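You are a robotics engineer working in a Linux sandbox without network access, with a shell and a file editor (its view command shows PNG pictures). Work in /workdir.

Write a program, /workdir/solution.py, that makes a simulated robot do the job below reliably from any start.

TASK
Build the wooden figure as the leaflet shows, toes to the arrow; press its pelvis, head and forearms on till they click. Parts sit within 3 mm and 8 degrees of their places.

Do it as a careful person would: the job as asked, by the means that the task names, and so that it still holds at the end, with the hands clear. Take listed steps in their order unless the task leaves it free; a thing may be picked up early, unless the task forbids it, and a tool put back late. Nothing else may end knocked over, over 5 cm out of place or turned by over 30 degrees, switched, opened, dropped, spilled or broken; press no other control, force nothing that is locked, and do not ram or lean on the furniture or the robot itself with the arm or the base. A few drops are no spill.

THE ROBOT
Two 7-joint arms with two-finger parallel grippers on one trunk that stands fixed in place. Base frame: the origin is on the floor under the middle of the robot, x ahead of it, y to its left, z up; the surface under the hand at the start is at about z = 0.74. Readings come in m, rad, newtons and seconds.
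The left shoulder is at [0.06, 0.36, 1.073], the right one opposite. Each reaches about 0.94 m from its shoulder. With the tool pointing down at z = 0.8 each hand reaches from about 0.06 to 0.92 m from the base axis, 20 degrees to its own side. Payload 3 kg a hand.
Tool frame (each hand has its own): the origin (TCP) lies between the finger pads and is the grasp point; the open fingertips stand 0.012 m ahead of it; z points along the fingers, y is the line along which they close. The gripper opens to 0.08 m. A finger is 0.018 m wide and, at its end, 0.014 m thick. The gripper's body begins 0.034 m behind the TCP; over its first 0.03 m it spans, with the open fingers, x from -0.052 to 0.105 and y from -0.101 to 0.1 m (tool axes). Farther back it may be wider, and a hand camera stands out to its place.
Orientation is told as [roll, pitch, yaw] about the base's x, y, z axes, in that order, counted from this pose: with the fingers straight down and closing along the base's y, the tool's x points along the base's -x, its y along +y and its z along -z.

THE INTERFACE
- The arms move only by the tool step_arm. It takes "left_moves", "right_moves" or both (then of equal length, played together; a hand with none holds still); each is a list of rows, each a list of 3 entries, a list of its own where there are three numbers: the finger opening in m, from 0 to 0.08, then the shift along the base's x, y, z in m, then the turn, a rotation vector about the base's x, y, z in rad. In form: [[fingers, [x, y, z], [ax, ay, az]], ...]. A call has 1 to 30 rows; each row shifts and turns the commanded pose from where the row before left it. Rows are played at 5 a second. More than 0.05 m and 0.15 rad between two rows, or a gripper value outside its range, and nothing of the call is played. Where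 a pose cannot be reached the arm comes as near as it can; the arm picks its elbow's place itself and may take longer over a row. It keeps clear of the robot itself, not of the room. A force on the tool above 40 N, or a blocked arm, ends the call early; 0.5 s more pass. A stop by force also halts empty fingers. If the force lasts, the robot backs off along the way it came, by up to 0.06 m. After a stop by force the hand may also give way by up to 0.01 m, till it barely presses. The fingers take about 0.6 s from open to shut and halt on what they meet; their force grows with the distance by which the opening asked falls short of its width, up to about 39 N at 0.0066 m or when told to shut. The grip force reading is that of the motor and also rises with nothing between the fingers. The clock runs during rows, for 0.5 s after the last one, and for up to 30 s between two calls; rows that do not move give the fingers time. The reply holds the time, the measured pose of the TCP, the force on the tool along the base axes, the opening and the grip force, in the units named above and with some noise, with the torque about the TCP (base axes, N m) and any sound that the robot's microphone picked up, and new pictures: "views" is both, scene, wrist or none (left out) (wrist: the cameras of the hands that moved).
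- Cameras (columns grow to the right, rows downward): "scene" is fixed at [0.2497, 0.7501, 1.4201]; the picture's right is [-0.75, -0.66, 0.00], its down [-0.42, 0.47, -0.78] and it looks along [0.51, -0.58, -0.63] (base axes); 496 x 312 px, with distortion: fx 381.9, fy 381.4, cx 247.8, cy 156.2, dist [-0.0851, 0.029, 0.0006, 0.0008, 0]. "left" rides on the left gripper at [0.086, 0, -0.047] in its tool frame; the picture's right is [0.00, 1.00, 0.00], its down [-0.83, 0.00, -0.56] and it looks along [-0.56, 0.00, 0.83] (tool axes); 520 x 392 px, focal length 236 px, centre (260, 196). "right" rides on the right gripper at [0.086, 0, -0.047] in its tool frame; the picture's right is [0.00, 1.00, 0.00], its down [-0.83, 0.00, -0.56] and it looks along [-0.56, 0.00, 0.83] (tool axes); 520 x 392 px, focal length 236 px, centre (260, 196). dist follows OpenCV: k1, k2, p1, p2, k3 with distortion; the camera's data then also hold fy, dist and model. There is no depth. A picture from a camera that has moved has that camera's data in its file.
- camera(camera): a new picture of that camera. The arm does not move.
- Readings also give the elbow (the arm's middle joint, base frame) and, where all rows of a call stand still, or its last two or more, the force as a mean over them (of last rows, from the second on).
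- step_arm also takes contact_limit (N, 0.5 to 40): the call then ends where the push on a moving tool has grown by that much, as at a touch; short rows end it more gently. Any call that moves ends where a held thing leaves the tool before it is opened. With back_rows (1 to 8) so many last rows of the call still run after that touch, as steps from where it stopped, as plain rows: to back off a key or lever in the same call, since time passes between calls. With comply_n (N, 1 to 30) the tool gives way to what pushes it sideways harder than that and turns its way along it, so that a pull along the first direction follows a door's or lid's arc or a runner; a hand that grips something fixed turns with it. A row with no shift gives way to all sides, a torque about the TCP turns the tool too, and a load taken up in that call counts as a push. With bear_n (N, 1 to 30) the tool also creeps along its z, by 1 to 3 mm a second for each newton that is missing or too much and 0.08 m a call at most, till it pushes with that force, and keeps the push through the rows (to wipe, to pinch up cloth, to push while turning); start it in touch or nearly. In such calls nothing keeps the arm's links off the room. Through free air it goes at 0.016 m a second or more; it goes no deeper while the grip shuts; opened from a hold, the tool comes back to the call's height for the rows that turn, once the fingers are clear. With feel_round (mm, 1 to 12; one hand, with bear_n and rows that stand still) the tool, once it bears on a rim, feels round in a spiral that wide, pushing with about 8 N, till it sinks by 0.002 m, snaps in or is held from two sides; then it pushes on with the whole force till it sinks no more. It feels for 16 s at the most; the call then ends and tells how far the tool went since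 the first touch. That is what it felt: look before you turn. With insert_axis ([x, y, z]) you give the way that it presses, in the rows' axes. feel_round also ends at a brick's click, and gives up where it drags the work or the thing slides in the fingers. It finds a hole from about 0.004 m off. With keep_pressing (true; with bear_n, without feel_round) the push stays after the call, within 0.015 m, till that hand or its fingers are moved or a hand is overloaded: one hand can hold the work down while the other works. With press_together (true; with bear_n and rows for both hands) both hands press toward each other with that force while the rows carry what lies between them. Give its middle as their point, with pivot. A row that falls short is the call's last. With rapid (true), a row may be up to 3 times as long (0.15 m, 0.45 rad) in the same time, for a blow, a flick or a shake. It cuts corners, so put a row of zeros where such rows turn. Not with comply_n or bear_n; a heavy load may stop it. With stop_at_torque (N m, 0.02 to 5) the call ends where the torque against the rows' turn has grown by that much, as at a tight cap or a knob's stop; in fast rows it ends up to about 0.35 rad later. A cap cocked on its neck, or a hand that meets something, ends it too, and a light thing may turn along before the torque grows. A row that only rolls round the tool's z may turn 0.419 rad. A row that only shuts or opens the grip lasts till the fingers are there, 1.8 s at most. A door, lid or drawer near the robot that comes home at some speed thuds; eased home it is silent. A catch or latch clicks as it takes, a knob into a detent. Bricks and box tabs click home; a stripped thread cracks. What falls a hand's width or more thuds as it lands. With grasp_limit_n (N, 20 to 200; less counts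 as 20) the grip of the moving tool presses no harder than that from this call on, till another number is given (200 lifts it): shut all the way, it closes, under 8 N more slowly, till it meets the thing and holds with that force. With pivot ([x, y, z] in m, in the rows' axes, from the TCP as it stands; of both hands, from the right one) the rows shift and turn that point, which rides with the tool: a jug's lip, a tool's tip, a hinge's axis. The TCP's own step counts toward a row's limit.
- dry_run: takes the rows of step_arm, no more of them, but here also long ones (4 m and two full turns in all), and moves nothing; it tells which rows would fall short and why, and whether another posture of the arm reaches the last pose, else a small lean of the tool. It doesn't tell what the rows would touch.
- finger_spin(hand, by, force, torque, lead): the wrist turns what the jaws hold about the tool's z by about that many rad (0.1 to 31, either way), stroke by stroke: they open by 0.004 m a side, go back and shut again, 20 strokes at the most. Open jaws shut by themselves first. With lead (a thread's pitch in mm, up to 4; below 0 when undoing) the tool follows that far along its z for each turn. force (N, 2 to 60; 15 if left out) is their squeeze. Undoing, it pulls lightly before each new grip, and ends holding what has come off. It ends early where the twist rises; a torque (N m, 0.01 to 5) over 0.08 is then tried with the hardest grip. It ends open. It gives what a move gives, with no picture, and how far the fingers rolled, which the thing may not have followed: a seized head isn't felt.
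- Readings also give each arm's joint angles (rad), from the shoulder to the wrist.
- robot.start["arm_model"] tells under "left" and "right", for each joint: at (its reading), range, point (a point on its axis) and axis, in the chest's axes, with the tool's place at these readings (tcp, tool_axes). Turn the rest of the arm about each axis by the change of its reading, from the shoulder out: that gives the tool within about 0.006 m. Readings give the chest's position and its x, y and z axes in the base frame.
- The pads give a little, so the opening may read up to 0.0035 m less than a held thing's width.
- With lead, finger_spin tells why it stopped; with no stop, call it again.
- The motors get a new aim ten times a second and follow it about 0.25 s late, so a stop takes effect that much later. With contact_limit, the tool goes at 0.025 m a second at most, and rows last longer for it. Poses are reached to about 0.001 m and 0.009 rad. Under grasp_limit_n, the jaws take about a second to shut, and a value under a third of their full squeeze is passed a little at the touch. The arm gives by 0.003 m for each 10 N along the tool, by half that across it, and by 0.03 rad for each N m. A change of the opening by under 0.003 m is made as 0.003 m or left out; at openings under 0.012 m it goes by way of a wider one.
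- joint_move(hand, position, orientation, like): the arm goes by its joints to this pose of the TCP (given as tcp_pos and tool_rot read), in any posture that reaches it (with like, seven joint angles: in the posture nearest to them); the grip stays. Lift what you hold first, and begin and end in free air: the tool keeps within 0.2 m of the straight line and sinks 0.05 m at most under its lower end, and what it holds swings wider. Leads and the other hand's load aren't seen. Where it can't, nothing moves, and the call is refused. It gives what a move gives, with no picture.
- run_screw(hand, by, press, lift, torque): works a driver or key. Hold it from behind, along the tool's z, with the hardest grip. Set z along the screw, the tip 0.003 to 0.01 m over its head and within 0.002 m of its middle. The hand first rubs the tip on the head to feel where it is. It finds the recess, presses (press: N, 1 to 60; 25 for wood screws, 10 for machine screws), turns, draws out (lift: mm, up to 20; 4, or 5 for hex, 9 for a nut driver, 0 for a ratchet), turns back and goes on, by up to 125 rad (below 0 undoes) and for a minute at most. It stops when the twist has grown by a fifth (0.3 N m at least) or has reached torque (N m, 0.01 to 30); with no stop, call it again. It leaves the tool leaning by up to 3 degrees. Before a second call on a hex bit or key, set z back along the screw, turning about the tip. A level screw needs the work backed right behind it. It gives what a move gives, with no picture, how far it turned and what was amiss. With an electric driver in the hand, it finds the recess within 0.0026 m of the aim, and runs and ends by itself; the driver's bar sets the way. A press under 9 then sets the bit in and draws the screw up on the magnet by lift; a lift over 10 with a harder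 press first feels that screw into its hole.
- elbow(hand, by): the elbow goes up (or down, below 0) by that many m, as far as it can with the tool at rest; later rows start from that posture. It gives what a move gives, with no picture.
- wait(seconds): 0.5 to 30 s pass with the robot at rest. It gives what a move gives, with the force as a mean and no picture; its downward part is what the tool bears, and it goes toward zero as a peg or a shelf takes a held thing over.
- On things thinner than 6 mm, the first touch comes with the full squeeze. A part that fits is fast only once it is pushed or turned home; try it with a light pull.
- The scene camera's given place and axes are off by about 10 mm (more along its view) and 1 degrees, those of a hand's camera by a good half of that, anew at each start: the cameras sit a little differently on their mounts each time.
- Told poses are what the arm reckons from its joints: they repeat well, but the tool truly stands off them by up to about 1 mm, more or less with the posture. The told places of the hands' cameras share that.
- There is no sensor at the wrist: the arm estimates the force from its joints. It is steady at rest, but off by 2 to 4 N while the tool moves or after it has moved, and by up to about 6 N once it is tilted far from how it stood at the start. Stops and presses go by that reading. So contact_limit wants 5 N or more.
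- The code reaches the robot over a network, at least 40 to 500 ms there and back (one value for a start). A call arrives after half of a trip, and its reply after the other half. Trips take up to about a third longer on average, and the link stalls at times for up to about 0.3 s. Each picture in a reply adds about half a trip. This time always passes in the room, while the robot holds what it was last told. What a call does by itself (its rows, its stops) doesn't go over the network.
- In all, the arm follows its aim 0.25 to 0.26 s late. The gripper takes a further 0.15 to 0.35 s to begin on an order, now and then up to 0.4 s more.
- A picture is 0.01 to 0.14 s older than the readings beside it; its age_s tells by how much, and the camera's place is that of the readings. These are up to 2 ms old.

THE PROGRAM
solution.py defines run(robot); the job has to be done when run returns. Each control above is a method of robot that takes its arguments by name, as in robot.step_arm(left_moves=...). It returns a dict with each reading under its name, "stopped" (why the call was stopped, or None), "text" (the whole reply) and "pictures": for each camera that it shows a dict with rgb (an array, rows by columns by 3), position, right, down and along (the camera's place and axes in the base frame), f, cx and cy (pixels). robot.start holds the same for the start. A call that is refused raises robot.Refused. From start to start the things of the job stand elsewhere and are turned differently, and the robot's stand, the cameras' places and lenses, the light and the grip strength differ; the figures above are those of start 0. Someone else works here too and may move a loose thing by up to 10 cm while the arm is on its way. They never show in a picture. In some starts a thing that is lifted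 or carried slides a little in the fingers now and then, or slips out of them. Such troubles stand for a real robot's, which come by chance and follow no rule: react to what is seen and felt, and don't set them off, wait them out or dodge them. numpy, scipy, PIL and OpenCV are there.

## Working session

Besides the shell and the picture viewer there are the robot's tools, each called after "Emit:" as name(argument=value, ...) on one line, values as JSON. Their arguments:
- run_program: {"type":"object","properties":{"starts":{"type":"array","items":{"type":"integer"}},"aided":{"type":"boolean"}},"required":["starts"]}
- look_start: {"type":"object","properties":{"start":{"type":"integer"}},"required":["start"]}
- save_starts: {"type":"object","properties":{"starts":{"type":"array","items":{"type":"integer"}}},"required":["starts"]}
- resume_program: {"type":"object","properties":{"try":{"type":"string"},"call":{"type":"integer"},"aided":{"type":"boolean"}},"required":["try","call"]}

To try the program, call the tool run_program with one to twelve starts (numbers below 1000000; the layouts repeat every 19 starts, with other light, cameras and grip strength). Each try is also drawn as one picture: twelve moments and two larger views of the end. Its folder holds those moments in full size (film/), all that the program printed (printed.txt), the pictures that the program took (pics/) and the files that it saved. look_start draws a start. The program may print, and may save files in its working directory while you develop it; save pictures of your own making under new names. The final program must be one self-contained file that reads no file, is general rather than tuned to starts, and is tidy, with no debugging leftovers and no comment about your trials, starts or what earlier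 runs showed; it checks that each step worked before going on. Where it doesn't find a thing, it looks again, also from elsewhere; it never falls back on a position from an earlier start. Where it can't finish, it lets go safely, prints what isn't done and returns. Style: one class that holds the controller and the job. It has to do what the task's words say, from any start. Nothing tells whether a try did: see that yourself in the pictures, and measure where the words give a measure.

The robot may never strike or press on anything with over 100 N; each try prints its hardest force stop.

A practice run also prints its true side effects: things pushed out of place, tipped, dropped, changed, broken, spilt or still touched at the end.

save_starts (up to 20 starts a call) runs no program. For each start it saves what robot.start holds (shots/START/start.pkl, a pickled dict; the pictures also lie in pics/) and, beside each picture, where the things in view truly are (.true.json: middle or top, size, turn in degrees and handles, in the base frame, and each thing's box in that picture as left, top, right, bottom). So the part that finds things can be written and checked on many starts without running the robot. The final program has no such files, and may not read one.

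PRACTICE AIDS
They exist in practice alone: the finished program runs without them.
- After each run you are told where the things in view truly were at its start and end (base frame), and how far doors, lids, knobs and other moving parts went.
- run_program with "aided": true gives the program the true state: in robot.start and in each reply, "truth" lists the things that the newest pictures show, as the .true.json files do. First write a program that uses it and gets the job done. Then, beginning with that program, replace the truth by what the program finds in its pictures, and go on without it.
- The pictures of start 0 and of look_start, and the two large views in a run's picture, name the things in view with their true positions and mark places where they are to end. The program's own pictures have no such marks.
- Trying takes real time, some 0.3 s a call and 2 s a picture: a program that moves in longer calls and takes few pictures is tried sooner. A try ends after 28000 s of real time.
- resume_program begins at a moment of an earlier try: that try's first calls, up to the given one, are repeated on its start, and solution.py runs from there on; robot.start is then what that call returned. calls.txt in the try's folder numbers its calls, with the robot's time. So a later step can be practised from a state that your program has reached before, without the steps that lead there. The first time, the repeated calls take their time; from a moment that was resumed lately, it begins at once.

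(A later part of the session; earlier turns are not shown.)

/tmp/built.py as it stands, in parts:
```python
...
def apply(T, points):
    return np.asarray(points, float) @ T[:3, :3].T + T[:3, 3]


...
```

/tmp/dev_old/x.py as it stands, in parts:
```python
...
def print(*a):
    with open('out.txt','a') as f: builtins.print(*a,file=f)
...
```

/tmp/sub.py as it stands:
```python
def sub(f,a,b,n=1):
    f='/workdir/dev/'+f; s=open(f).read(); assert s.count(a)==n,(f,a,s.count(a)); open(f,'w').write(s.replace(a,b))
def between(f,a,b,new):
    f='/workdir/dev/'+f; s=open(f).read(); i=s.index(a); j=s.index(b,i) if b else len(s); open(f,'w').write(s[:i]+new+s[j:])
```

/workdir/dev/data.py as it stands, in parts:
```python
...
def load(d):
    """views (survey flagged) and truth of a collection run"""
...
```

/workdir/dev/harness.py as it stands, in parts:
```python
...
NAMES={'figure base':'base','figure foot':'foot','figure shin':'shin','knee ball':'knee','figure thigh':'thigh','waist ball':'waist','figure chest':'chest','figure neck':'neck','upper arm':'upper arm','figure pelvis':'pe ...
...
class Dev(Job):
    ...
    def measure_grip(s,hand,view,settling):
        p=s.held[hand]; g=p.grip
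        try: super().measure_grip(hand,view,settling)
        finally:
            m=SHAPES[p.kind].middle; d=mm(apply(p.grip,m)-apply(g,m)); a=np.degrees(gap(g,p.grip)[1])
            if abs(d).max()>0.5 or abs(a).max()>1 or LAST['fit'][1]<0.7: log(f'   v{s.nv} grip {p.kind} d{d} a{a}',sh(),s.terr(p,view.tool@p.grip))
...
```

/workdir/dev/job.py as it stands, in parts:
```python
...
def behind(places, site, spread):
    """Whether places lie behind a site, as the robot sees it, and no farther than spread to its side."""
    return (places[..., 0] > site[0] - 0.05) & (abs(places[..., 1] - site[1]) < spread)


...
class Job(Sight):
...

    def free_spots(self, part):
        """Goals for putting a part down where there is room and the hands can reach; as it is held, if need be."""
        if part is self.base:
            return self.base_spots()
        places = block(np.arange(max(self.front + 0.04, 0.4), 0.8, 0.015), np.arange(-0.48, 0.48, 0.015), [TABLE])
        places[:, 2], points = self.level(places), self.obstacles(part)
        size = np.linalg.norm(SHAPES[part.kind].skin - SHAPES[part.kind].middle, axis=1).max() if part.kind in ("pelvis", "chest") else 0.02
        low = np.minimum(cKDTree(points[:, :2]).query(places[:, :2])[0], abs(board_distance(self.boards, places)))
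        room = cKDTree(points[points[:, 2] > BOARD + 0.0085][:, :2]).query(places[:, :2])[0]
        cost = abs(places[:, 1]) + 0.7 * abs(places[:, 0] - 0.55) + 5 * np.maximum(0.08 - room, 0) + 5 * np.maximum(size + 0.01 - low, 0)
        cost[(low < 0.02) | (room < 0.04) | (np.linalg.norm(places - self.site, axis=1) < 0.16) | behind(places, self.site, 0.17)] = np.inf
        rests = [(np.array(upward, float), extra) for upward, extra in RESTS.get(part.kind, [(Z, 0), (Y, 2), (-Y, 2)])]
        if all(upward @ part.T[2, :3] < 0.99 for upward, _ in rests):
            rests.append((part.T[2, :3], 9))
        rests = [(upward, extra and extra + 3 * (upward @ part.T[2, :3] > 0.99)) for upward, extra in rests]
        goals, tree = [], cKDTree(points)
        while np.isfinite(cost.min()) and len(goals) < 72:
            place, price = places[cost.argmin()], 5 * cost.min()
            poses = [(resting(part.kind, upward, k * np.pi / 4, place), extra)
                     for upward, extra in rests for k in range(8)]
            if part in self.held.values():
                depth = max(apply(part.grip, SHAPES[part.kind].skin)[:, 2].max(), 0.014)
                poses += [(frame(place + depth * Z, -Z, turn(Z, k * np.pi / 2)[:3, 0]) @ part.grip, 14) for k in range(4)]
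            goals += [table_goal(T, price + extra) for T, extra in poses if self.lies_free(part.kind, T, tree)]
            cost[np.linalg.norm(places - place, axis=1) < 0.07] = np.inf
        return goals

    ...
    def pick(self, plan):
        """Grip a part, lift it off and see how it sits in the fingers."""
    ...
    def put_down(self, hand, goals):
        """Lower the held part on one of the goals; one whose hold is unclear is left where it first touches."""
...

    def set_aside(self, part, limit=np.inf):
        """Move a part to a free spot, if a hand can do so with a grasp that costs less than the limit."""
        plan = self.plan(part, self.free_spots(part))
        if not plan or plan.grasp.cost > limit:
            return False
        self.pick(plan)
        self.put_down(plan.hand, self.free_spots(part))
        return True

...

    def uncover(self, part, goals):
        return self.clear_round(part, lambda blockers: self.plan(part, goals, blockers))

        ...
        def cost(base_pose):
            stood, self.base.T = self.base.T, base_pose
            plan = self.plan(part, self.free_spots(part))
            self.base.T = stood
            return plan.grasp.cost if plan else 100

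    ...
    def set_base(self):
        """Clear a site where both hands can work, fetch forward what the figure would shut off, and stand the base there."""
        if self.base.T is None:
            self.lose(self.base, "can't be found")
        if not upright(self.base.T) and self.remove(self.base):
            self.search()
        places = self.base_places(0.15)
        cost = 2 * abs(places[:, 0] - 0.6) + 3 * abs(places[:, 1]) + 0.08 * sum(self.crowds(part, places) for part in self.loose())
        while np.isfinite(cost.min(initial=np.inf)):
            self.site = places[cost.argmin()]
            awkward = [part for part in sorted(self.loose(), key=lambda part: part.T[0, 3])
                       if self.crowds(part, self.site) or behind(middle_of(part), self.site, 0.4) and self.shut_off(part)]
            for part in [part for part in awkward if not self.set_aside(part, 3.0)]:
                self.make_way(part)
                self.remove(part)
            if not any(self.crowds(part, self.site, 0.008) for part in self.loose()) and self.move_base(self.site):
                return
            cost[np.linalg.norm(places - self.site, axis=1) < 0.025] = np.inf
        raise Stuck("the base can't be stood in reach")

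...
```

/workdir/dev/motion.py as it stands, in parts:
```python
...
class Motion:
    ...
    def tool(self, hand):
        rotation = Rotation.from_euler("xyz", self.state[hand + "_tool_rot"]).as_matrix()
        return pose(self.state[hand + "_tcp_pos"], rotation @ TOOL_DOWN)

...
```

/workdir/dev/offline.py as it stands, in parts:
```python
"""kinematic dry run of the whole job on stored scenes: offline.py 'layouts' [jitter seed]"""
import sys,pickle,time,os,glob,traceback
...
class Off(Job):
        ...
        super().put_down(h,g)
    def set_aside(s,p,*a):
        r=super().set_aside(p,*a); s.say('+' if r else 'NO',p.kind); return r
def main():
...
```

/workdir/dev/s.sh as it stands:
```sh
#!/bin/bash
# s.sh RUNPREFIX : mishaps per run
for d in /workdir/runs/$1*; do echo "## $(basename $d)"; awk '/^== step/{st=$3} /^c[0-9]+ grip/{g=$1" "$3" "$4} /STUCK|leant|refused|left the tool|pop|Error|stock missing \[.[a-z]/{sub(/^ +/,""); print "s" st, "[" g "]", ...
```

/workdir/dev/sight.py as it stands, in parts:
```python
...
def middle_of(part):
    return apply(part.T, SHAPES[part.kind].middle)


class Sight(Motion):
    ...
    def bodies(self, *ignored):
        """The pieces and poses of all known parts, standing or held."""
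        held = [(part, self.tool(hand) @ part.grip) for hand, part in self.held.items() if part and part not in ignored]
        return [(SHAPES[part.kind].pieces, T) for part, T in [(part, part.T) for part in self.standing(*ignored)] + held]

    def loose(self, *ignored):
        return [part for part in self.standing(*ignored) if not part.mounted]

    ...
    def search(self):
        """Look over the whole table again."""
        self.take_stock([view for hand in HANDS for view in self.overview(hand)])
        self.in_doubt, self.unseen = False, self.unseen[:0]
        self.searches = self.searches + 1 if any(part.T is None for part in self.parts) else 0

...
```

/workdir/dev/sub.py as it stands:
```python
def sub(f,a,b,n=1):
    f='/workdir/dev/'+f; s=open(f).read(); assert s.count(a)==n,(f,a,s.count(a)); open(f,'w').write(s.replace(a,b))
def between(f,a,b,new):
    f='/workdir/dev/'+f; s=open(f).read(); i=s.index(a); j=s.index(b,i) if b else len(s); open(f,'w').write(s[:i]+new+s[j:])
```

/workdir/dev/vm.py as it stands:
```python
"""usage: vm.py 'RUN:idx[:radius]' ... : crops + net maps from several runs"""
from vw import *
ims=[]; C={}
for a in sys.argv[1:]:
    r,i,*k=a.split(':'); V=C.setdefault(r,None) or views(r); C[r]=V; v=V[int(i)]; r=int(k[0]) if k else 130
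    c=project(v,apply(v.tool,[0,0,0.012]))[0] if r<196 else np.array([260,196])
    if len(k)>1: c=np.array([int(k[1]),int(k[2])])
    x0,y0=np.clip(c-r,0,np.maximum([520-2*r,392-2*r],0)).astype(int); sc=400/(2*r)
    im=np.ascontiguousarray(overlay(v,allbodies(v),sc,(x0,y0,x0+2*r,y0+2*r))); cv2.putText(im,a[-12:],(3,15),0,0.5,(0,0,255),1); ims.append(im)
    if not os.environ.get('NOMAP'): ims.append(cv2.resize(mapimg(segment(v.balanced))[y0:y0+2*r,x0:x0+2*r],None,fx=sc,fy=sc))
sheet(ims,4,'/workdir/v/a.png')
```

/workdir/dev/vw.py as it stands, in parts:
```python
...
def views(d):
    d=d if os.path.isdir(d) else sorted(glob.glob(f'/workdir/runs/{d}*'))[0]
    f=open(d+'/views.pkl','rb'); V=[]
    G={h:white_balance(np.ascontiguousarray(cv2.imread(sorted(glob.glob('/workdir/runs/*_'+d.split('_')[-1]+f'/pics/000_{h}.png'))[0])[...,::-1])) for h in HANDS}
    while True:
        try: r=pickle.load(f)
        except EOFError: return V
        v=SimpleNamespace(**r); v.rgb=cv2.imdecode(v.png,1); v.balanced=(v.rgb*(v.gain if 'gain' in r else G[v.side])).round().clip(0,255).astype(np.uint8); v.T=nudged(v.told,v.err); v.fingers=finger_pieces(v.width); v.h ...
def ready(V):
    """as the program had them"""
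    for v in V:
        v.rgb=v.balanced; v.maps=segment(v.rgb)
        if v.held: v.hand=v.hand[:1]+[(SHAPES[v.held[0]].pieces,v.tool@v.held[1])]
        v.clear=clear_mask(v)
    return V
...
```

View /workdir/v/a.png

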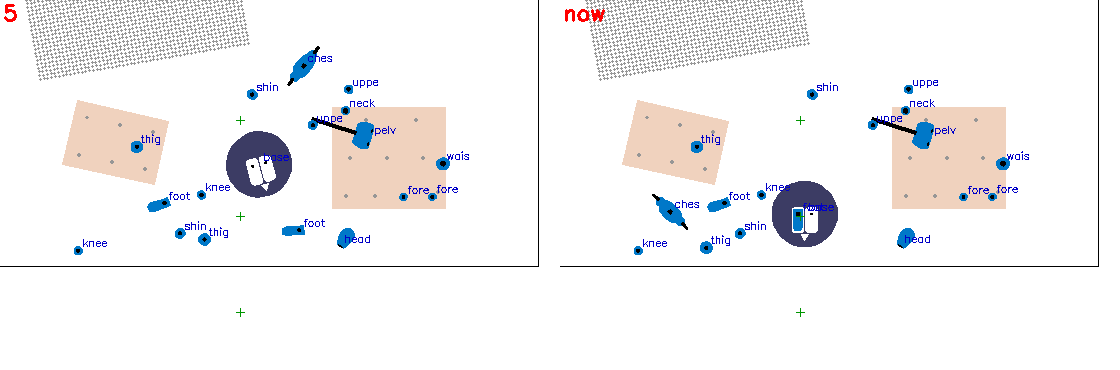

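```bash
cd /workdir/dev; export OPENBLAS_NUM_THREADS=1; python3 - <<'E'
from sub import *
sub('job.py','''    def free_spots(self, part):
        """Goals for putting a part down where there is room and the hands can reach; as it is held, if need be."""''','''    def free_spots(self, part, *shunned):
        """Goals for putting a part down, as it is held if need be, where there is room and away from the shunned places."""''')
sub('job.py','''5 * np.maximum(0.08 - room, 0) + 5 * np.maximum(size + 0.01 - low, 0)
        cost[(low < 0.02) | (room < 0.04) | (np.linalg.norm(places - self.site, axis=1) < 0.16) | behind(places, self.site, 0.17)] = np.inf
''','''4 * np.maximum(0.115 - room, 0) + 5 * np.maximum(size + 0.01 - low, 0)
        taken = cKDTree([self.site, *shunned]).query(places)[0] < 0.16
        cost[(low < 0.02) | (room < 0.04) | taken | behind(places, self.site, 0.17)] = np.inf
''')
between('job.py','''    def set_aside(self''','''    def uncover''','''    def set_aside(self, part, *shunned, limit=np.inf):
        """Move a part to a free spot, if a hand can do so with a grasp that costs less than the limit."""
        plan = self.plan(part, self.free_spots(part, *shunned))
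        if not plan or plan.grasp.cost > limit:
            return False
        self.pick(plan)
        self.put_down(plan.hand, self.free_spots(part, *shunned))
        return True

    def clear_round(self, part, works):
        """Move away those loose parts near this one without which something works; tells whether any was moved."""
        place = middle_of(part)
        blockers = sorted(self.loose(part), key=lambda p: np.linalg.norm(middle_of(p) - place))[:6]
        if not works(blockers):
            return False
        if any(works([blocker]) and self.set_aside(blocker, place) for blocker in blockers):
            return True
        for spared in blockers[::-1]:
            fewer = [blocker for blocker in blockers if blocker is not spared]
            blockers = fewer if works(fewer) else blockers
        return any([self.set_aside(blocker, place) for blocker in blockers])

''')
sub('job.py','self.set_aside(part, 3.0)','self.set_aside(part, limit=3.0)')
sub('offline.py','''    def set_aside(s,p,*a):
        r=super().set_aside(p,*a)''','''    def set_aside(s,p,*a,**k):
        r=super().set_aside(p,*a,**k)''')
E
cat offall.sh; ./offall.sh '[5,1,4,7,8,12,18,6,0,13]'
```

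```text
#!/bin/bash
export OPENBLAS_NUM_THREADS=1; cd /workdir/dev
L=${1:-list(range(19))}
timeout 560 python3 offline.py "($L)[0::2]" $2 > /tmp/o0 2>&1 & timeout 560 python3 offline.py "($L)[1::2]" $2 > /tmp/o1 2>&1; wait; cat /tmp/o0 /tmp/o1 | sort -n | cut -c1-260
0 ok 443 91s site[0.6 0. ] + pelvis; + foot; B
1 ok 463 90s site[0.66 0.  ] NO pelvis; B; + pelvis; B; + thigh
4 ok 455 68s site[0.63 0.  ] + thigh; + shin; B; + pelvis
5 ok 476 139s site[ 0.6  -0.01] + foot; NO chest; B; + chest; B; + thigh
6 ok 460 106s site[0.6 0. ] + upper arm; NO head; B; + head; B
7 ok 484 90s site[ 0.62 -0.02] NO pelvis; B; + pelvis; B; + shin; + head
8 ok 460 81s site[0.67 0.  ] + shin; B; + thigh; + foot
12 ok 457 66s site[0.6 0. ] + neck; + thigh; B; + foot
13 ok 447 67s site[0.63 0.  ] + foot; + waist; B
18 ok 480 86s site[0.59 0.  ] + waist; + upper arm; B; + upper arm; + head
```

```bash
cd /workdir/dev; export OPENBLAS_NUM_THREADS=1; cat > /tmp/tg.py <<'E'
"""re-measures held parts in logged views: tg.py RUN kind"""
import sys; sys.path.insert(0,'/workdir/dev')
from vw import *
from job import Job
from harness import NAMES as NM
V=views(sys.argv[1]); sc=pickle.load(open(sorted(glob.glob(f'/workdir/runs/{sys.argv[1]}*'))[0]+'/scene.pkl','rb')); j=Job(SimpleNamespace(start=sc['start'])); prev=None
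for i,v in enumerate(V):
    if v.held and v.held[0]==sys.argv[2]:
        first=prev!=i-1; prev=i
        if first: part=SimpleNamespace(number=99,kind=v.held[0],grip=v.held[1],width=v.width,doubts=0)
        ready([v]); v.hand=v.hand[:1]; j.held={v.side:part}; j.state[v.side+'_grip_width']=v.width; j.bodies=lambda *a:[(SHAPES[k].pieces,T) for k,T in v.bodies]
        g=part.grip; t=time.time(); j.measure_grip(v.side,v,first); t=time.time()-t
        sh=fit(part.kind,part.grip,[v],j.bodies(),1e-4,1e-4,search=0.002,riding=True)[1:]
        c=apply(v.tool@part.grip,SHAPES[part.kind].middle); tr=[t for t in v.truth if NM.get(t['name'])==part.kind]
        print(i,first,1000*(part.grip-g)[:3,3],np.degrees(gap(g,part.grip)[1]),sh,part.doubts,f'{t:.1f}s',*[(1000*(c-t['centre']),t['tilt']) for t in tr if np.linalg.norm(c-t['centre'])<0.02])
        if i>int(sys.argv[3]): break
E
python3 /tmp/tg.py 024_start64 neck 150 | head -8; ls resume.txt last.txt; cat ../solution.py
```

```text
146 True [-11.4   0.2  -1.2] [ -0.3 -25.6  -0.4] (np.float64(0.9320388349514563), 103) 0 0.4s (array([-3.7, -2. , -7.8]), 5)
147 False [ 0.7  0.  -1.1] [-0.   0.1 -0. ] (np.float64(0.9223300970873787), 103) 0 0.0s (array([-1.3,  4.4, -6.1]), 5)
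148 False [ 0.  -0.1 -0. ] [-0.  -0.1 -0. ] (np.float64(0.9134615384615384), 104) 0 0.0s (array([-4.3,  2.1, -6. ]), 4)
149 False [-0.2  0.2  0.3] [-0.  -0.2 -0. ] (np.float64(0.9134615384615384), 104) 0 0.0s (array([-4.7, -1.5, -6.1]), 5)
150 False [-0.2  0.1  0.2] [-0.  -0.3 -0. ] (np.float64(0.9134615384615384), 104) 0 0.0s (array([-4.5, -1.7, -6.8]), 5)
151 False [-0.1  0.1  0.2] [-0.  -0.2 -0. ] (np.float64(0.8958333333333334), 96) 0 0.0s (array([-1.8, -4.6, -6.5]), 5)
import sys; sys.path.insert(0,'/workdir/dev')
from harness import runls: cannot access 'resume.txt': No such file or directory
ls: cannot access 'last.txt': No such file or directory
```

Emit:
run_program(starts=[66,68,70,71], aided=true)

```text
start 66: the program ran to its end; ended at 2041 s after 905 calls; force stops 0; side effects: none; picture: runs/025_start66/film.png
truly, at the start (base frame, m): figure base middle [0.867, 0.023, 0.832], turned 179.0 degrees; figure foot middle [0.756, 0.115, 0.747], turned 122.0 degrees; figure shin middle [0.778, 0.205, 0.769], turned 14.0 degrees; knee ball middle [0.618, 0.293, 0.747], turned -162.0 degrees; figure thigh middle [0.563, 0.376, 0.769], turned -1.0 degrees; figure foot middle [0.713, 0.186, 0.747], turned -7.0 degrees; figure shin middle [0.746, 0.344, 0.777], turned -133.0 degrees; knee ball middle [0.575, 0.33, 0.747], turned -42.0 degrees; figure thigh middle [0.674, 0.518, 0.769], turned 131.0 degrees; waist ball middle [0.675, 0.085, 0.748], turned 35.0 degrees; figure chest middle [0.888, -0.163, 0.77], turned 175.0 degrees; figure neck middle [0.608, 0.034, 0.746], turned 70.0 degrees; upper arm middle [0.535, -0.23, 0.77], turned 167.0 degrees; upper arm middle [0.636, -0.389, 0.77], turned 124.0 degrees; figure pelvis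 middle [0.727, -0.011, 0.75], turned 25.0 degrees; figure head middle [0.76, -0.271, 0.761], turned -66.0 degrees
truly, at the end (base frame, m): figure base middle [0.583, -0.006, 0.832], turned -94.0 degrees; figure foot middle [0.572, 0.008, 0.769], turned -95.0 degrees; figure shin middle [0.583, -0.02, 0.806], turned -9.0 degrees; knee ball middle [0.583, -0.02, 0.842], turned 54.0 degrees; figure thigh middle [0.583, -0.02, 0.878], turned 1.0 degrees; figure foot middle [0.57, -0.02, 0.769], turned -92.0 degrees; figure shin middle [0.584, 0.008, 0.806], turned -158.0 degrees; knee ball middle [0.584, 0.008, 0.842], turned -26.0 degrees; figure thigh middle [0.584, 0.008, 0.878], turned 174.0 degrees; waist ball middle [0.583, -0.007, 0.948], turned -3.0 degrees; figure chest middle [0.583, -0.007, 0.986], turned -93.0 degrees; upper arm middle [0.58, -0.066, 1.022], turned 35.0 degrees; figure pelvis middle [0.583, -0.006, 0.971], turned 87.0 degrees; figure forearm middle [0.577, -0.11, 1.057], turned -25.0 degrees
Not done: see that the figure stands whole (no head can be taken).
done 901 379 2040.7

start 68: the program ran to its end; ended at 1279 s after 581 calls; force stops 0; side effects: none; picture: runs/025_start68/film.png
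truly, at the start (base frame, m): figure base middle [0.672, -0.025, 0.832], turned 104.0 degrees; figure foot middle [0.523, 0.238, 0.747], turned 148.0 degrees; figure shin middle [0.666, 0.444, 0.769], turned 161.0 degrees; knee ball middle [0.76, 0.119, 0.747], turned 38.0 degrees; figure thigh middle [0.606, 0.376, 0.769], turned -17.0 degrees; figure foot middle [0.8, 0.033, 0.747], turned 75.0 degrees; figure shin middle [0.589, 0.206, 0.769], turned -43.0 degrees; knee ball middle [0.554, 0.166, 0.747], turned 175.0 degrees; figure thigh middle [0.64, 0.171, 0.769], turned 154.0 degrees; waist ball middle [0.891, -0.34, 0.748], turned -111.0 degrees; figure chest middle [0.929, -0.125, 0.77], turned -163.0 degrees; figure neck middle [0.797, -0.424, 0.746], turned -125.0 degrees; upper arm middle [0.851, -0.039, 0.77], turned -153.0 degrees; upper arm middle [0.619, -0.16, 0.778], turned 6.0 degrees; figure pelvis middle [0.686, -0.479, 0.75], turned -74.0 degrees; figure head middle [0.541, -0.314, 0.753], turned 131.0 degrees
truly, at the end (base frame, m): figure base middle [0.608, 0.021, 0.832], turned -124.0 degrees; figure foot middle [0.59, 0.017, 0.769], turned -129.0 degrees; figure shin middle [0.616, 0.033, 0.806], turned 8.0 degrees; knee ball middle [0.6, 0.01, 0.842], turned -24.0 degrees; figure thigh middle [0.615, 0.033, 0.878], turned -75.0 degrees; figure foot middle [0.605, 0.04, 0.769], turned -128.0 degrees; figure shin middle [0.6, 0.01, 0.806], turned -86.0 degrees; knee ball middle [0.615, 0.033, 0.842], turned 128.0 degrees; figure thigh middle [0.6, 0.009, 0.878], turned 98.0 degrees; waist ball middle [0.607, 0.021, 0.947], turned -119.0 degrees; figure chest middle [0.607, 0.021, 0.985], turned -120.0 degrees; figure neck middle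 [0.608, 0.021, 1.013], turned -154.0 degrees; upper arm middle [0.637, 0.073, 1.021], turned 132.0 degrees; upper arm middle [0.578, -0.031, 1.021], turned -165.0 degrees; figure pelvis middle [0.607, 0.021, 0.97], turned 56.0 degrees; figure head middle [0.607, 0.021, 1.04], turned -122.0 degrees
Not done: see that the figure stands whole (no upper arm can be taken).
done 578 240 1278.8

start 70: the program ran to its end; ended at 1256 s after 555 calls; force stops 0; side effects: none; picture: runs/025_start70/film.png
truly, at the start (base frame, m): figure base middle [0.775, -0.109, 0.832], turned 29.0 degrees; figure foot middle [0.58, -0.049, 0.747], turned -179.0 degrees; figure shin middle [0.422, 0.102, 0.769], turned 46.0 degrees; knee ball middle [0.537, 0.044, 0.747], turned 35.0 degrees; figure thigh middle [0.689, 0.348, 0.769], turned -19.0 degrees; figure foot middle [0.372, -0.009, 0.747], turned 168.0 degrees; figure shin middle [0.54, -0.045, 0.769], turned -155.0 degrees; knee ball middle [0.481, 0.137, 0.747], turned -102.0 degrees; figure thigh middle [0.376, 0.257, 0.769], turned 9.0 degrees; waist ball middle [0.65, 0.042, 0.748], turned 149.0 degrees; figure chest middle [0.38, -0.227, 0.77], turned 97.0 degrees; figure neck middle [0.674, -0.273, 0.746], turned -5.0 degrees; upper arm middle [0.558, -0.202, 0.77], turned -47.0 degrees; upper arm middle [0.704, -0.35, 0.77], turned 23.0 degrees; figure pelvis middle [0.549, -0.132, 0.75], turned -99.0 degrees; figure head middle [0.645, -0.52, 0.754], turned -100.0 degrees
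truly, at the end (base frame, m): figure base middle [0.627, 0.003, 0.832], turned -90.0 degrees; figure foot middle [0.614, 0.017, 0.769], turned -91.0 degrees; figure shin middle [0.627, -0.011, 0.806], turned -9.0 degrees; knee ball middle [0.627, -0.011, 0.842], turned 79.0 degrees; figure thigh middle [0.627, 0.017, 0.878], turned -39.0 degrees; figure foot middle [0.615, -0.011, 0.769], turned -87.0 degrees; figure shin middle [0.627, 0.017, 0.806], turned -141.0 degrees; knee ball middle [0.627, 0.017, 0.842], turned -105.0 degrees; figure thigh middle [0.627, -0.011, 0.878], turned -78.0 degrees; waist ball middle [0.627, 0.003, 0.948], turned 170.0 degrees; figure chest middle [0.627, 0.003, 0.986], turned 91.0 degrees; figure neck middle [0.627, 0.003, 1.014], turned 5.0 degrees; upper arm middle [0.628, -0.056, 1.022], turned -154.0 degrees; upper arm middle [0.625, 0.062, 1.022], turned -63.0 degrees; figure pelvis middle [0.627, 0.003, 0.971], turned 90.0 degrees; figure head middle [0.627, 0.003, 1.041], turned 136.0 degrees
The figure is built.
done 555 230 1256.4

start 71: the program ran to its end; ended at 2631 s after 1172 calls; force stops 1, the hardest at 40 N; side effects: none; picture: runs/025_start71/film.png
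truly, at the start (base frame, m): figure base middle [0.67, -0.167, 0.832], turned 163.0 degrees; figure foot middle [0.533, -0.012, 0.747], turned 154.0 degrees; figure shin middle [0.463, 0.094, 0.769], turned 115.0 degrees; knee ball middle [0.685, 0.165, 0.755], turned -38.0 degrees; figure thigh middle [0.439, 0.255, 0.769], turned -19.0 degrees; figure foot middle [0.607, 0.306, 0.747], turned -168.0 degrees; figure shin middle [0.484, -0.09, 0.769], turned 150.0 degrees; knee ball middle [0.547, 0.231, 0.747], turned -43.0 degrees; figure thigh middle [0.603, 0.36, 0.769], turned -104.0 degrees; waist ball middle [0.706, -0.301, 0.756], turned 179.0 degrees; figure chest middle [0.637, -0.485, 0.778], turned 85.0 degrees; figure neck middle [0.803, -0.144, 0.746], turned -58.0 degrees; upper arm middle [0.44, -0.287, 0.77], turned -31.0 degrees; upper arm middle [0.434, -0.081, 0.77], turned -71.0 degrees; figure pelvis middle [0.459, -0.42, 0.752], turned -62.0 degrees; figure head middle [0.794, -0.342, 0.753], turned -165.0 degrees
truly, at the end (base frame, m): figure base middle [0.605, -0.025, 0.832], turned -95.0 degrees; figure foot middle [0.591, -0.039, 0.769], turned -93.0 degrees; figure shin middle [0.604, -0.039, 0.806], turned 45.0 degrees; knee ball middle [0.604, -0.039, 0.842], turned -45.0 degrees; figure thigh middle [0.606, -0.012, 0.878], turned -41.0 degrees; figure foot middle [0.594, -0.01, 0.769], turned -96.0 degrees; figure shin middle [0.606, -0.011, 0.806], turned 106.0 degrees; knee ball middle [0.606, -0.011, 0.842], turned -74.0 degrees; figure thigh middle [0.604, -0.039, 0.878], turned -146.0 degrees; waist ball middle [0.605, -0.026, 0.948], turned -111.0 degrees; figure chest middle [0.605, -0.025, 0.986], turned 86.0 degrees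; figure neck middle [0.605, -0.025, 1.014], turned -45.0 degrees; upper arm middle [0.609, 0.034, 1.022], turned -168.0 degrees; upper arm middle [0.601, -0.084, 1.022], turned -139.0 degrees; figure pelvis middle [0.605, -0.025, 0.971], turned 86.0 degrees; figure head middle [0.605, -0.026, 1.041], turned -100.0 degrees
Not done: see that the figure stands whole (the head is not where it was).
done 1157 500 2631.0
```

```bash
cd /workdir/dev; ./s.sh 025 150 22 | grep -v "found no way"
```

```text
## 025_start66
1 s9 [c203 knee left] c212 joint_move lim=None stopped : the held thing left the tool; the commanded pose is now the ['heard: thud'] l F[-4. -4.2 0.5] p
1 s9 [c203 knee left] the arm was stopped on its way @ route
1 s11 [c305 thigh left] the thigh has slid too far in the fingers @ check_grip
1 s14 [c362 pelvis right] the base of the figure is not where it was @ lose
1 s18 [c487 neck left] the neck doesn't sit in the fingers as it should @ check_grip
1 s18 [c487 neck left] the neck didn't stay where it was put @ lose
1 s19 [c583 head right] the pelvis of the figure is not where it was @ lose
1 s19 [c639 head left] the pelvis of the figure is not where it was @ lose
1 s29 [c768 forearm right] no head can be taken @ fetch
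1 s29 [c768 forearm right] v359 stock missing ['head'] lying []
1 s29 [c768 forearm right] no head can be taken @ fetch
1 s29 [c768 forearm right] v377 stock missing ['head'] lying []
1 s29 [c768 forearm right] no head can be taken @ fetch
## 025_start68
1 s17 [c305 chest right] the fingers didn't close on the chest @ grip
1 s29 [c424 forearm right] no forearm can be taken @ fetch
1 s29 [c424 forearm right] v212 stock missing ['forearm'] lying []
1 s29 [c424 forearm right] c526 joint_move lim=None None ['heard: pop'] r F[-0.4 3.3 19.1] p[ 529.1 136.3 1043.4]
1 s29 [c424 forearm right] no upper arm can be taken @ fetch
1 s29 [c424 forearm right] c534 joint_move lim=None None ['heard: pop'] l F[-4.1 -1.8 0.8] p[ 596.2 136.3 1057.8]
1 s29 [c424 forearm right] v234 stock missing ['upper arm', 'forearm'] lying []
1 s29 [c424 forearm right] no upper arm can be taken @ fetch
## 025_start70
1 s9 [c210 knee left] the knee doesn't sit on its pin @ mount
## 025_start71
1 s11 [c237 thigh left] the thigh is not where it was @ lose
1 s11 [c274 thigh left] the thigh is not where it was @ lose
1 s11 [c311 thigh left] the thigh is not where it was @ lose
1 s11 [c348 thigh left] the thigh is not where it was @ lose
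1 s11 [c385 thigh left] the thigh is not where it was @ lose
1 s14 [c460 pelvis right] the base of the figure is not where it was @ lose
1 s14 [c517 pelvis left] the base of the figure is not where it was @ lose
1 s14 [c570 pelvis right] the base of the figure is not where it was @ lose
1 s14 [c625 pelvis left] the base of the figure is not where it was @ lose
1 s19 [c759 head right] the head can't be brought to its place in this grip @ way_to
1 s19 [c777 head left] the pelvis of the figure is not where it was @ lose
1 s19 [c831 head right] the pelvis of the figure is not where it was @ lose
1 s21 [c913 upper arm] the upper arm is not where it was @ lose
1 s21 [c950 upper arm] the upper arm is not where it was @ lose
1 s29 [c1043 forearm right] no head can be taken @ fetch
1 s29 [c1113 head left] the head is not where it was @ lose
1 s29 [c1152 head left] the head is not where it was @ lose
```

View /workdir/runs/025_start66/film.png

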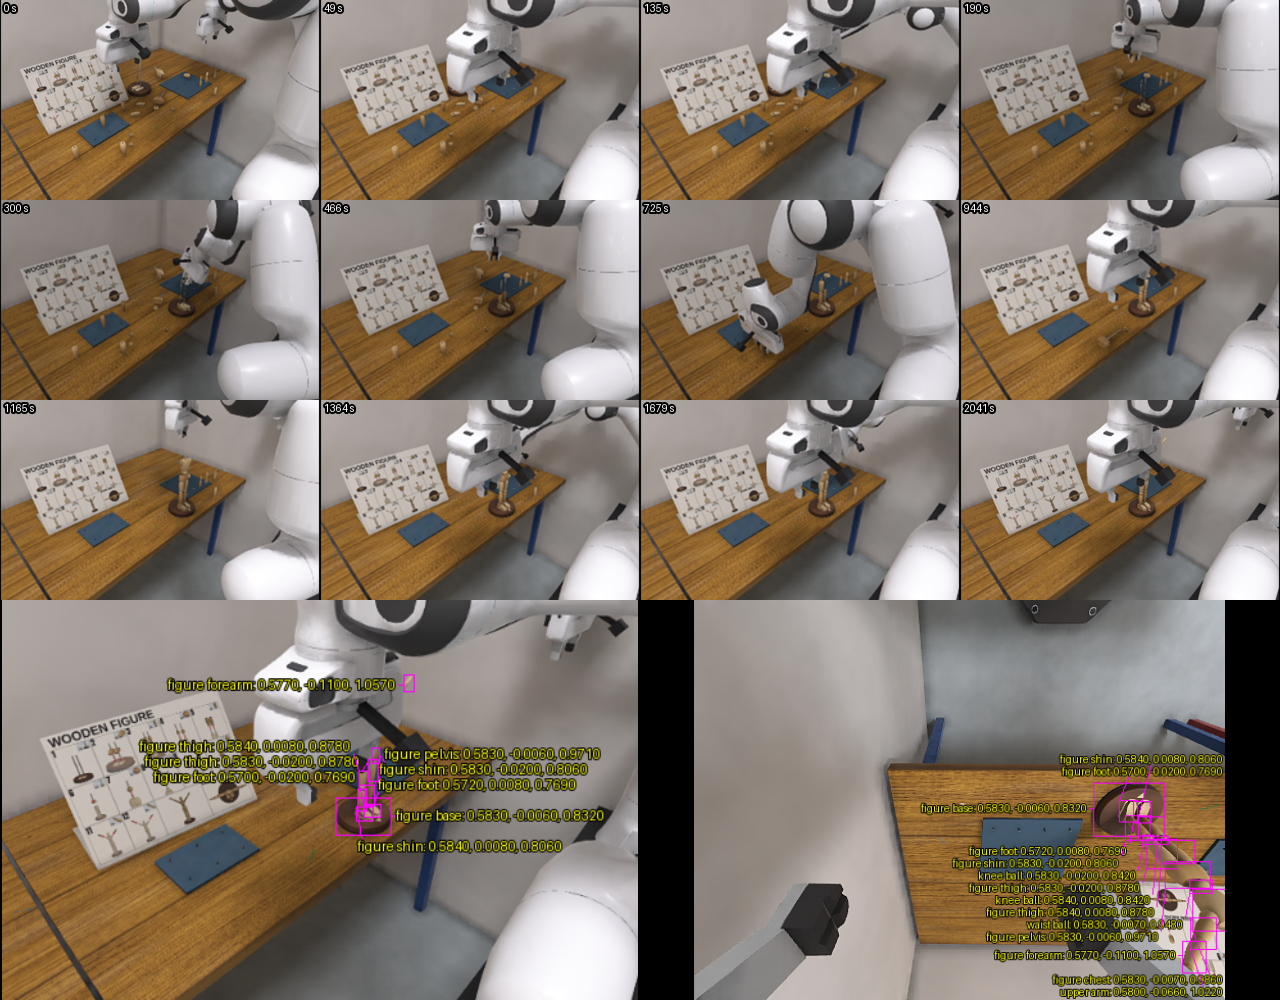

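```bash
cd /workdir/dev; for r in 66 68 70 71; do echo "# $r"; grep -n "carrier\|sits\| see " ../runs/025_start$r/out.txt | python3 -c "
import sys,re
for l in sys.stdin:
    m=re.search(r'sh([\d.]+)/(\d+)',l)
    if float(m.group(1))<0.75 or int(m.group(2))<30: print(re.sub(r' +',' ',l.split(':',1)[1].strip())[:120])
"; done
```

```text
# 66
v35 sits foot False d[ 0.3 0.3 -0.4] sh0.53/55 err[ 1. -0.2 0. ] tilt0/0 yaw-160/-155
v37 sits foot True d[ 1.4 -0.4 -0.5] sh0.74/94 err[-0. -0.7 0. ] tilt0/0 yaw-155/-155
v61 sits shin False d[ 0.5 0.1 -0.1] sh0.50/18 err[ 0.7 -0.4 0.1] tilt0/0 yaw147/-159
v79 sits knee True d[ 0.3 0.4 -0.1] sh0.86/21 err[-0.5 -1. -0.9] tilt0/0 yaw-152/-26
v106 sits knee True d[ 0.1 0. -0.1] sh0.96/25 err[ 0.1 -0.7 -0.7] tilt0/0 yaw-62/55
v126 sits thigh True d[0.2 0.3 0. ] sh0.88/26 err[ 0.1 -0.9 -0. ] tilt0/0 yaw178/173
v155 carrier base d[0. 0. 0.] a[0. 0. 0.] sh0.39/23 err[ 0.5 -0. -1.5] tilt0/0 yaw-93/-93
v180 carrier base d[ 0.5 0.2 -0.3] a[-0. 0. 0.6] sh0.89/9 err[-1.4 0.7 -0.4] tilt0/0 yaw-92/-93
v184 carrier base d[ 0.5 -0.1 -0.2] a[-0. 0. -0.2] sh1.00/7 err[-0.9 0.6 -0.7] tilt0/0 yaw-92/-93
v191 carrier pelvis d[ 0.8 -0.3 -0.5] a[0.3 0.3 0.7] sh0.60/108 err[ 0.2 -0.9 -0.7] tilt0/0 yaw88/88
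v192 carrier pelvis d[-0.2 0.1 -0.2] a[0.2 0.1 0.3] sh0.13/47 err[ 0.1 -1. -1. ] tilt1/0 yaw89/88
v194 sits waist True d[0.2 0.5 0.4] sh0.91/23 err[-0.1 -0.8 -1.1] tilt1/0 yaw-91/-1
v200 carrier pelvis d[0.1 0.1 0.1] a[-0.1 -0.2 -0.1] sh0.65/109 err[-1.2 1.1 -0.8] tilt0/0 yaw89/88
v208 carrier pelvis d[ 0.4 -0. -0.5] a[ 0.2 -0.1 0.9] sh0.64/50 err[-0.1 -0.5 -1.9] tilt1/0 yaw88/88
v212 carrier pelvis d[-0.1 -0.1 0.3] a[ 0. -0. -0.2] sh0.73/49 err[-0.2 -0.6 -1.6] tilt1/0 yaw88/88
v244 carrier pelvis d[-0.1 -0. -0.5] a[-0. 0.2 -0.5] sh0.59/51 err[ 0.3 -0.3 -3.1] tilt0/0 yaw88/88
v246 sits neck True d[0.6 0.2 2.4] sh1.00/25 err[ 1.2 -0.5 -3.5] tilt0/180 yaw88/-13
v251 carrier pelvis d[0. 0. 0.] a[0. 0. 0.] sh0.44/18 err[ 0.3 -0.3 -3.1] tilt0/0 yaw88/88
v275 carrier pelvis d[0. 0. 0.] a[0. 0. 0.] sh0.67/6 err[-0.4 -0.3 -2.2] tilt0/0 yaw88/88
v299 carrier pelvis d[-0.1 0.5 -0.4] a[-0. -0. 0.6] sh0.62/39 err[-0.4 0.3 -2.9] tilt0/0 yaw89/88
v300 carrier pelvis d[ 0. 0. -0.1] a[-0. -0. 0.5] sh0.52/56 err[-0.3 0.3 -3. ] tilt0/0 yaw89/88
v318 sits upper arm True d[-2. 1.4 -0.8] sh0.96/26 err[0.7 0.2 1.2] tilt50/52 yaw85/73
# 68
v29 sits foot True d[-0.2 -0.3 -0.4] sh0.61/54 err[ 1. -0.9 0.9] tilt0/0 yaw-143/-140
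v63 sits shin True d[-0.3 0.1 0. ] sh0.92/24 err[ 0.3 -1.9 0.7] tilt0/0 yaw150/43
v79 sits knee True d[ 0.1 -0. 0.1] sh0.74/19 err[ 0.3 -1.1 0.1] tilt0/0 yaw60/164
v87 sits knee True d[ 0.3 0.2 -0.1] sh0.96/23 err[-0.1 -2.4 -0.3] tilt0/0 yaw-90/11
v105 carrier base d[ 0.4 2.4 -1.5] a[ 0. 0.1 -0. ] sh0.71/347 err[ 0.2 1.1 -1.5] tilt0/0 yaw-90/-90
v107 carrier base d[-0. -0.1 0.1] a[-0. 0. -0.3] sh0.74/361 err[ 0.3 1. -1.4] tilt0/0 yaw-90/-90
v112 carrier base d[0.3 0.6 0.4] a[-0. 0. 1.1] sh0.56/32 err[ 0.6 1.6 -1.1] tilt0/0 yaw-89/-90
v113 carrier base d[-0.3 0.1 0.6] a[-0. 0. 0.2] sh0.67/9 err[ 0.3 1.7 -0.5] tilt0/0 yaw-89/-90
v121 carrier pelvis d[-0.4 -0.2 0.4] a[ 0.2 -0.2 1.7] sh0.63/103 err[-0.9 0.4 0.5] tilt0/0 yaw92/91
v141 sits neck True d[0.4 0.3 0.8] sh0.88/25 err[-0.8 0. -0.4] tilt0/0 yaw-149/-122
v147 carrier pelvis d[-0.1 -0. -0.2] a[0. 0. 1.1] sh0.70/54 err[-0.4 1. -0.2] tilt0/0 yaw94/91
# 70
v73 sits shin True d[-0.1 -0.2 -0. ] sh0.77/26 err[-0.2 0. -0.4] tilt0/0 yaw150/-10
v81 sits knee True d[-0.2 0.3 -0.2] sh0.84/19 err[-0.1 0.1 -0.4] tilt0/0 yaw-90/-109
v93 sits knee False d[-0.6 0. 0. ] sh0.05/19 err[ -0.3 -28.1 -0.9] tilt0/0 yaw30/-105
v95 sits knee False d[-0.1 -0.1 -0.3] sh0.02/45 err[ -0.3 -28.1 -0.9] tilt0/0 yaw30/-105
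v123 sits knee True d[-0. 0.4 -0.1] sh0.85/27 err[-0.1 -0.1 -0.2] tilt0/0 yaw-120/78
v149 carrier base d[-0.2 -0.1 0.3] a[0. 0. 0.1] sh0.92/24 err[ 0.2 -0.1 -1. ] tilt0/0 yaw-90/-89
v159 sits waist True d[0.2 0.4 0.8] sh0.90/29 err[ 0.3 -0.1 -1.6] tilt1/0 yaw-121/169
v173 carrier pelvis d[0.1 0.2 0.5] a[ 0.1 0.1 -0.4] sh0.64/53 err[ 0.7 -0. -1.4] tilt0/0 yaw89/90
v175 sits neck True d[0.9 0. 1.7] sh0.82/28 err[ 0.5 -0. -1.8] tilt0/0 yaw-121/4
v180 carrier pelvis d[-0.1 -0.1 0. ] a[ 0. 0.1 -0. ] sh0.85/20 err[ 0.8 -0.1 -1.3] tilt0/0 yaw89/90
v181 carrier pelvis d[-0.7 0.2 -0.1] a[0. 0.3 1.4] sh0.69/16 err[ 0.4 0.1 -1.4] tilt0/0 yaw90/90
v189 carrier chest d[-0.1 0.7 0.5] a[-0. -0.1 0.1] sh0.91/22 err[-0.4 -0.3 0.1] tilt0/0 yaw-90/90
v191 sits upper arm True d[1. 0.3 0.1] sh0.79/19 err[0.7 0.2 0.9] tilt50/52 yaw131/-62
v197 carrier chest d[-0.2 -0.5 0. ] a[-0.2 -0.2 0.4] sh0.70/57 err[-0. 1.6 0.2] tilt1/0 yaw-89/90
# 71
v35 sits foot False d[ 0.7 0.5 -0.1] sh0.49/51 err[ 1.5 -0.2 0.1] tilt0/0 yaw-157/-153
v37 sits foot True d[ 0.7 -0. -0.1] sh0.64/106 err[ 0.6 -0.6 0.1] tilt0/0 yaw-153/-153
v61 sits shin True d[ 0.1 -0. 0.4] sh0.93/29 err[-1. -0.3 0.9] tilt0/0 yaw-150/118
v77 sits knee True d[ 0.2 0.2 -0.1] sh0.78/18 err[ 0.5 -0.6 -0.2] tilt0/0 yaw-180/-64
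v85 sits knee True d[-0.1 0.1 0.3] sh0.88/26 err[ 0.5 -0.6 -0.7] tilt0/0 yaw120/-42
v204 carrier base d[0. 0. 0.] a[0. 0. 0.] sh0.00/0 err[ 0.9 -0.8 -1.1] tilt0/0 yaw-91/-90
v228 carrier base d[0. 0. 0.] a[0. 0. 0.] sh0.47/110 err[-0.1 -0.8 -0.4] tilt0/0 yaw-91/-90
v252 carrier base d[0. 0. 0.] a[0. 0. 0.] sh0.80/15 err[-0.1 -0.7 -0.5] tilt0/0 yaw-90/-90
v276 carrier base d[0. 0. 0.] a[0. 0. 0.] sh0.00/0 err[-0.1 -0.8 -0.4] tilt0/0 yaw-91/-90
v301 carrier base d[-0.1 0. -0.1] a[-0. 0. 0.] sh1.00/21 err[ 0.7 -0.4 -0.2] tilt0/0 yaw-95/-95
v308 carrier pelvis d[-0.8 -0.9 -0.5] a[0.5 0.1 1.2] sh0.73/142 err[-0. -1.5 -0.3] tilt0/0 yaw86/86
v309 carrier pelvis d[-0.1 0.4 -0.4] a[ 0.1 0.1 -0.2] sh0.59/79 err[-0. -1.3 -0.7] tilt0/0 yaw86/86
v311 sits waist True d[-0.7 0.5 1.3] sh0.89/28 err[ 0.9 -1.1 -0.8] tilt0/0 yaw-34/-112
v316 carrier pelvis d[-0.1 0.2 -0.2] a[ 0.3 -0.3 -0.4] sh0.68/110 err[-0.4 -1.3 -0.8] tilt1/0 yaw86/86
v317 carrier pelvis d[ 0.1 0.2 -0.3] a[ 0.1 -0.2 0.3] sh0.24/54 err[-0.5 -1.2 -1.1] tilt1/0 yaw86/86
v324 carrier pelvis d[-0.3 -0.1 -0.1] a[-0.3 0.2 0.1] sh0.60/62 err[-0.6 -1. -1.2] tilt1/0 yaw86/86
v325 carrier pelvis d[-0.3 -0. -0.6] a[-0.2 0.2 -0.4] sh0.42/57 err[-0.7 -0.8 -1.8] tilt0/0 yaw86/86
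v338 carrier pelvis d[0. 0. 0.] a[0. 0. 0.] sh1.00/14 err[-0.7 -0.8 -1.8] tilt0/0 yaw86/86
v362 carrier pelvis d[0. 0. 0.] a[0. 0. 0.] sh0.87/15 err[ 0.4 -1.2 -2.3] tilt0/0 yaw85/86
v386 carrier pelvis d[-0.8 0.3 -0. ] a[-0.1 -0. 0.5] sh0.95/21 err[-0.9 -0.8 -2. ] tilt0/0 yaw85/86
v387 carrier pelvis d[-0.1 0. -0.1] a[-0. 0. 0.5] sh0.94/18 err[-0.9 -0.8 -2.1] tilt0/0 yaw86/86Traceback (most recent call last):
  File "<string>", line 5, in <module>
    if float(m.group(1))<0.75 or int(m.group(2))<30: print(re.sub(r' +',' ',l.split(':',1)[1].strip())[:120])
             ^^^^^^^
AttributeError: 'NoneType' object has no attribute 'group'
Traceback (most recent call last):
  File "<string>", line 5, in <module>
    if float(m.group(1))<0.75 or int(m.group(2))<30: print(re.sub(r' +',' ',l.split(':',1)[1].strip())[:120])
             ^^^^^^^
AttributeError: 'NoneType' object has no attribute 'group'
Traceback (most recent call last):
  File "<string>", line 5, in <module>
    if float(m.group(1))<0.75 or int(m.group(2))<30: print(re.sub(r' +',' ',l.split(':',1)[1].strip())[:120])
             ^^^^^^^
AttributeError: 'NoneType' object has no attribute 'group'
Traceback (most recent call last):
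  File "<string>", line 5, in <module>
    if float(m.group(1))<0.75 or int(m.group(2))<30: print(re.sub(r' +',' ',l.split(':',1)[1].strip())[:120])
             ^^^^^^^
AttributeError: 'NoneType' object has no attribute 'group'
```

```bash
cd /workdir/dev; export OPENBLAS_NUM_THREADS=1; NOMAP=1 python3 vm.py 025_start71:203:196 025_start71:204:196 025_start71:227:196 025_start71:228:196 025_start71:299:196 025_start71:300:196 025_start71:301:196 025_start71:337:196 025_start71:338:196 025_start66:250:196 025_start66:251:196 025_start66:275:196
```

```text
(no output)
```

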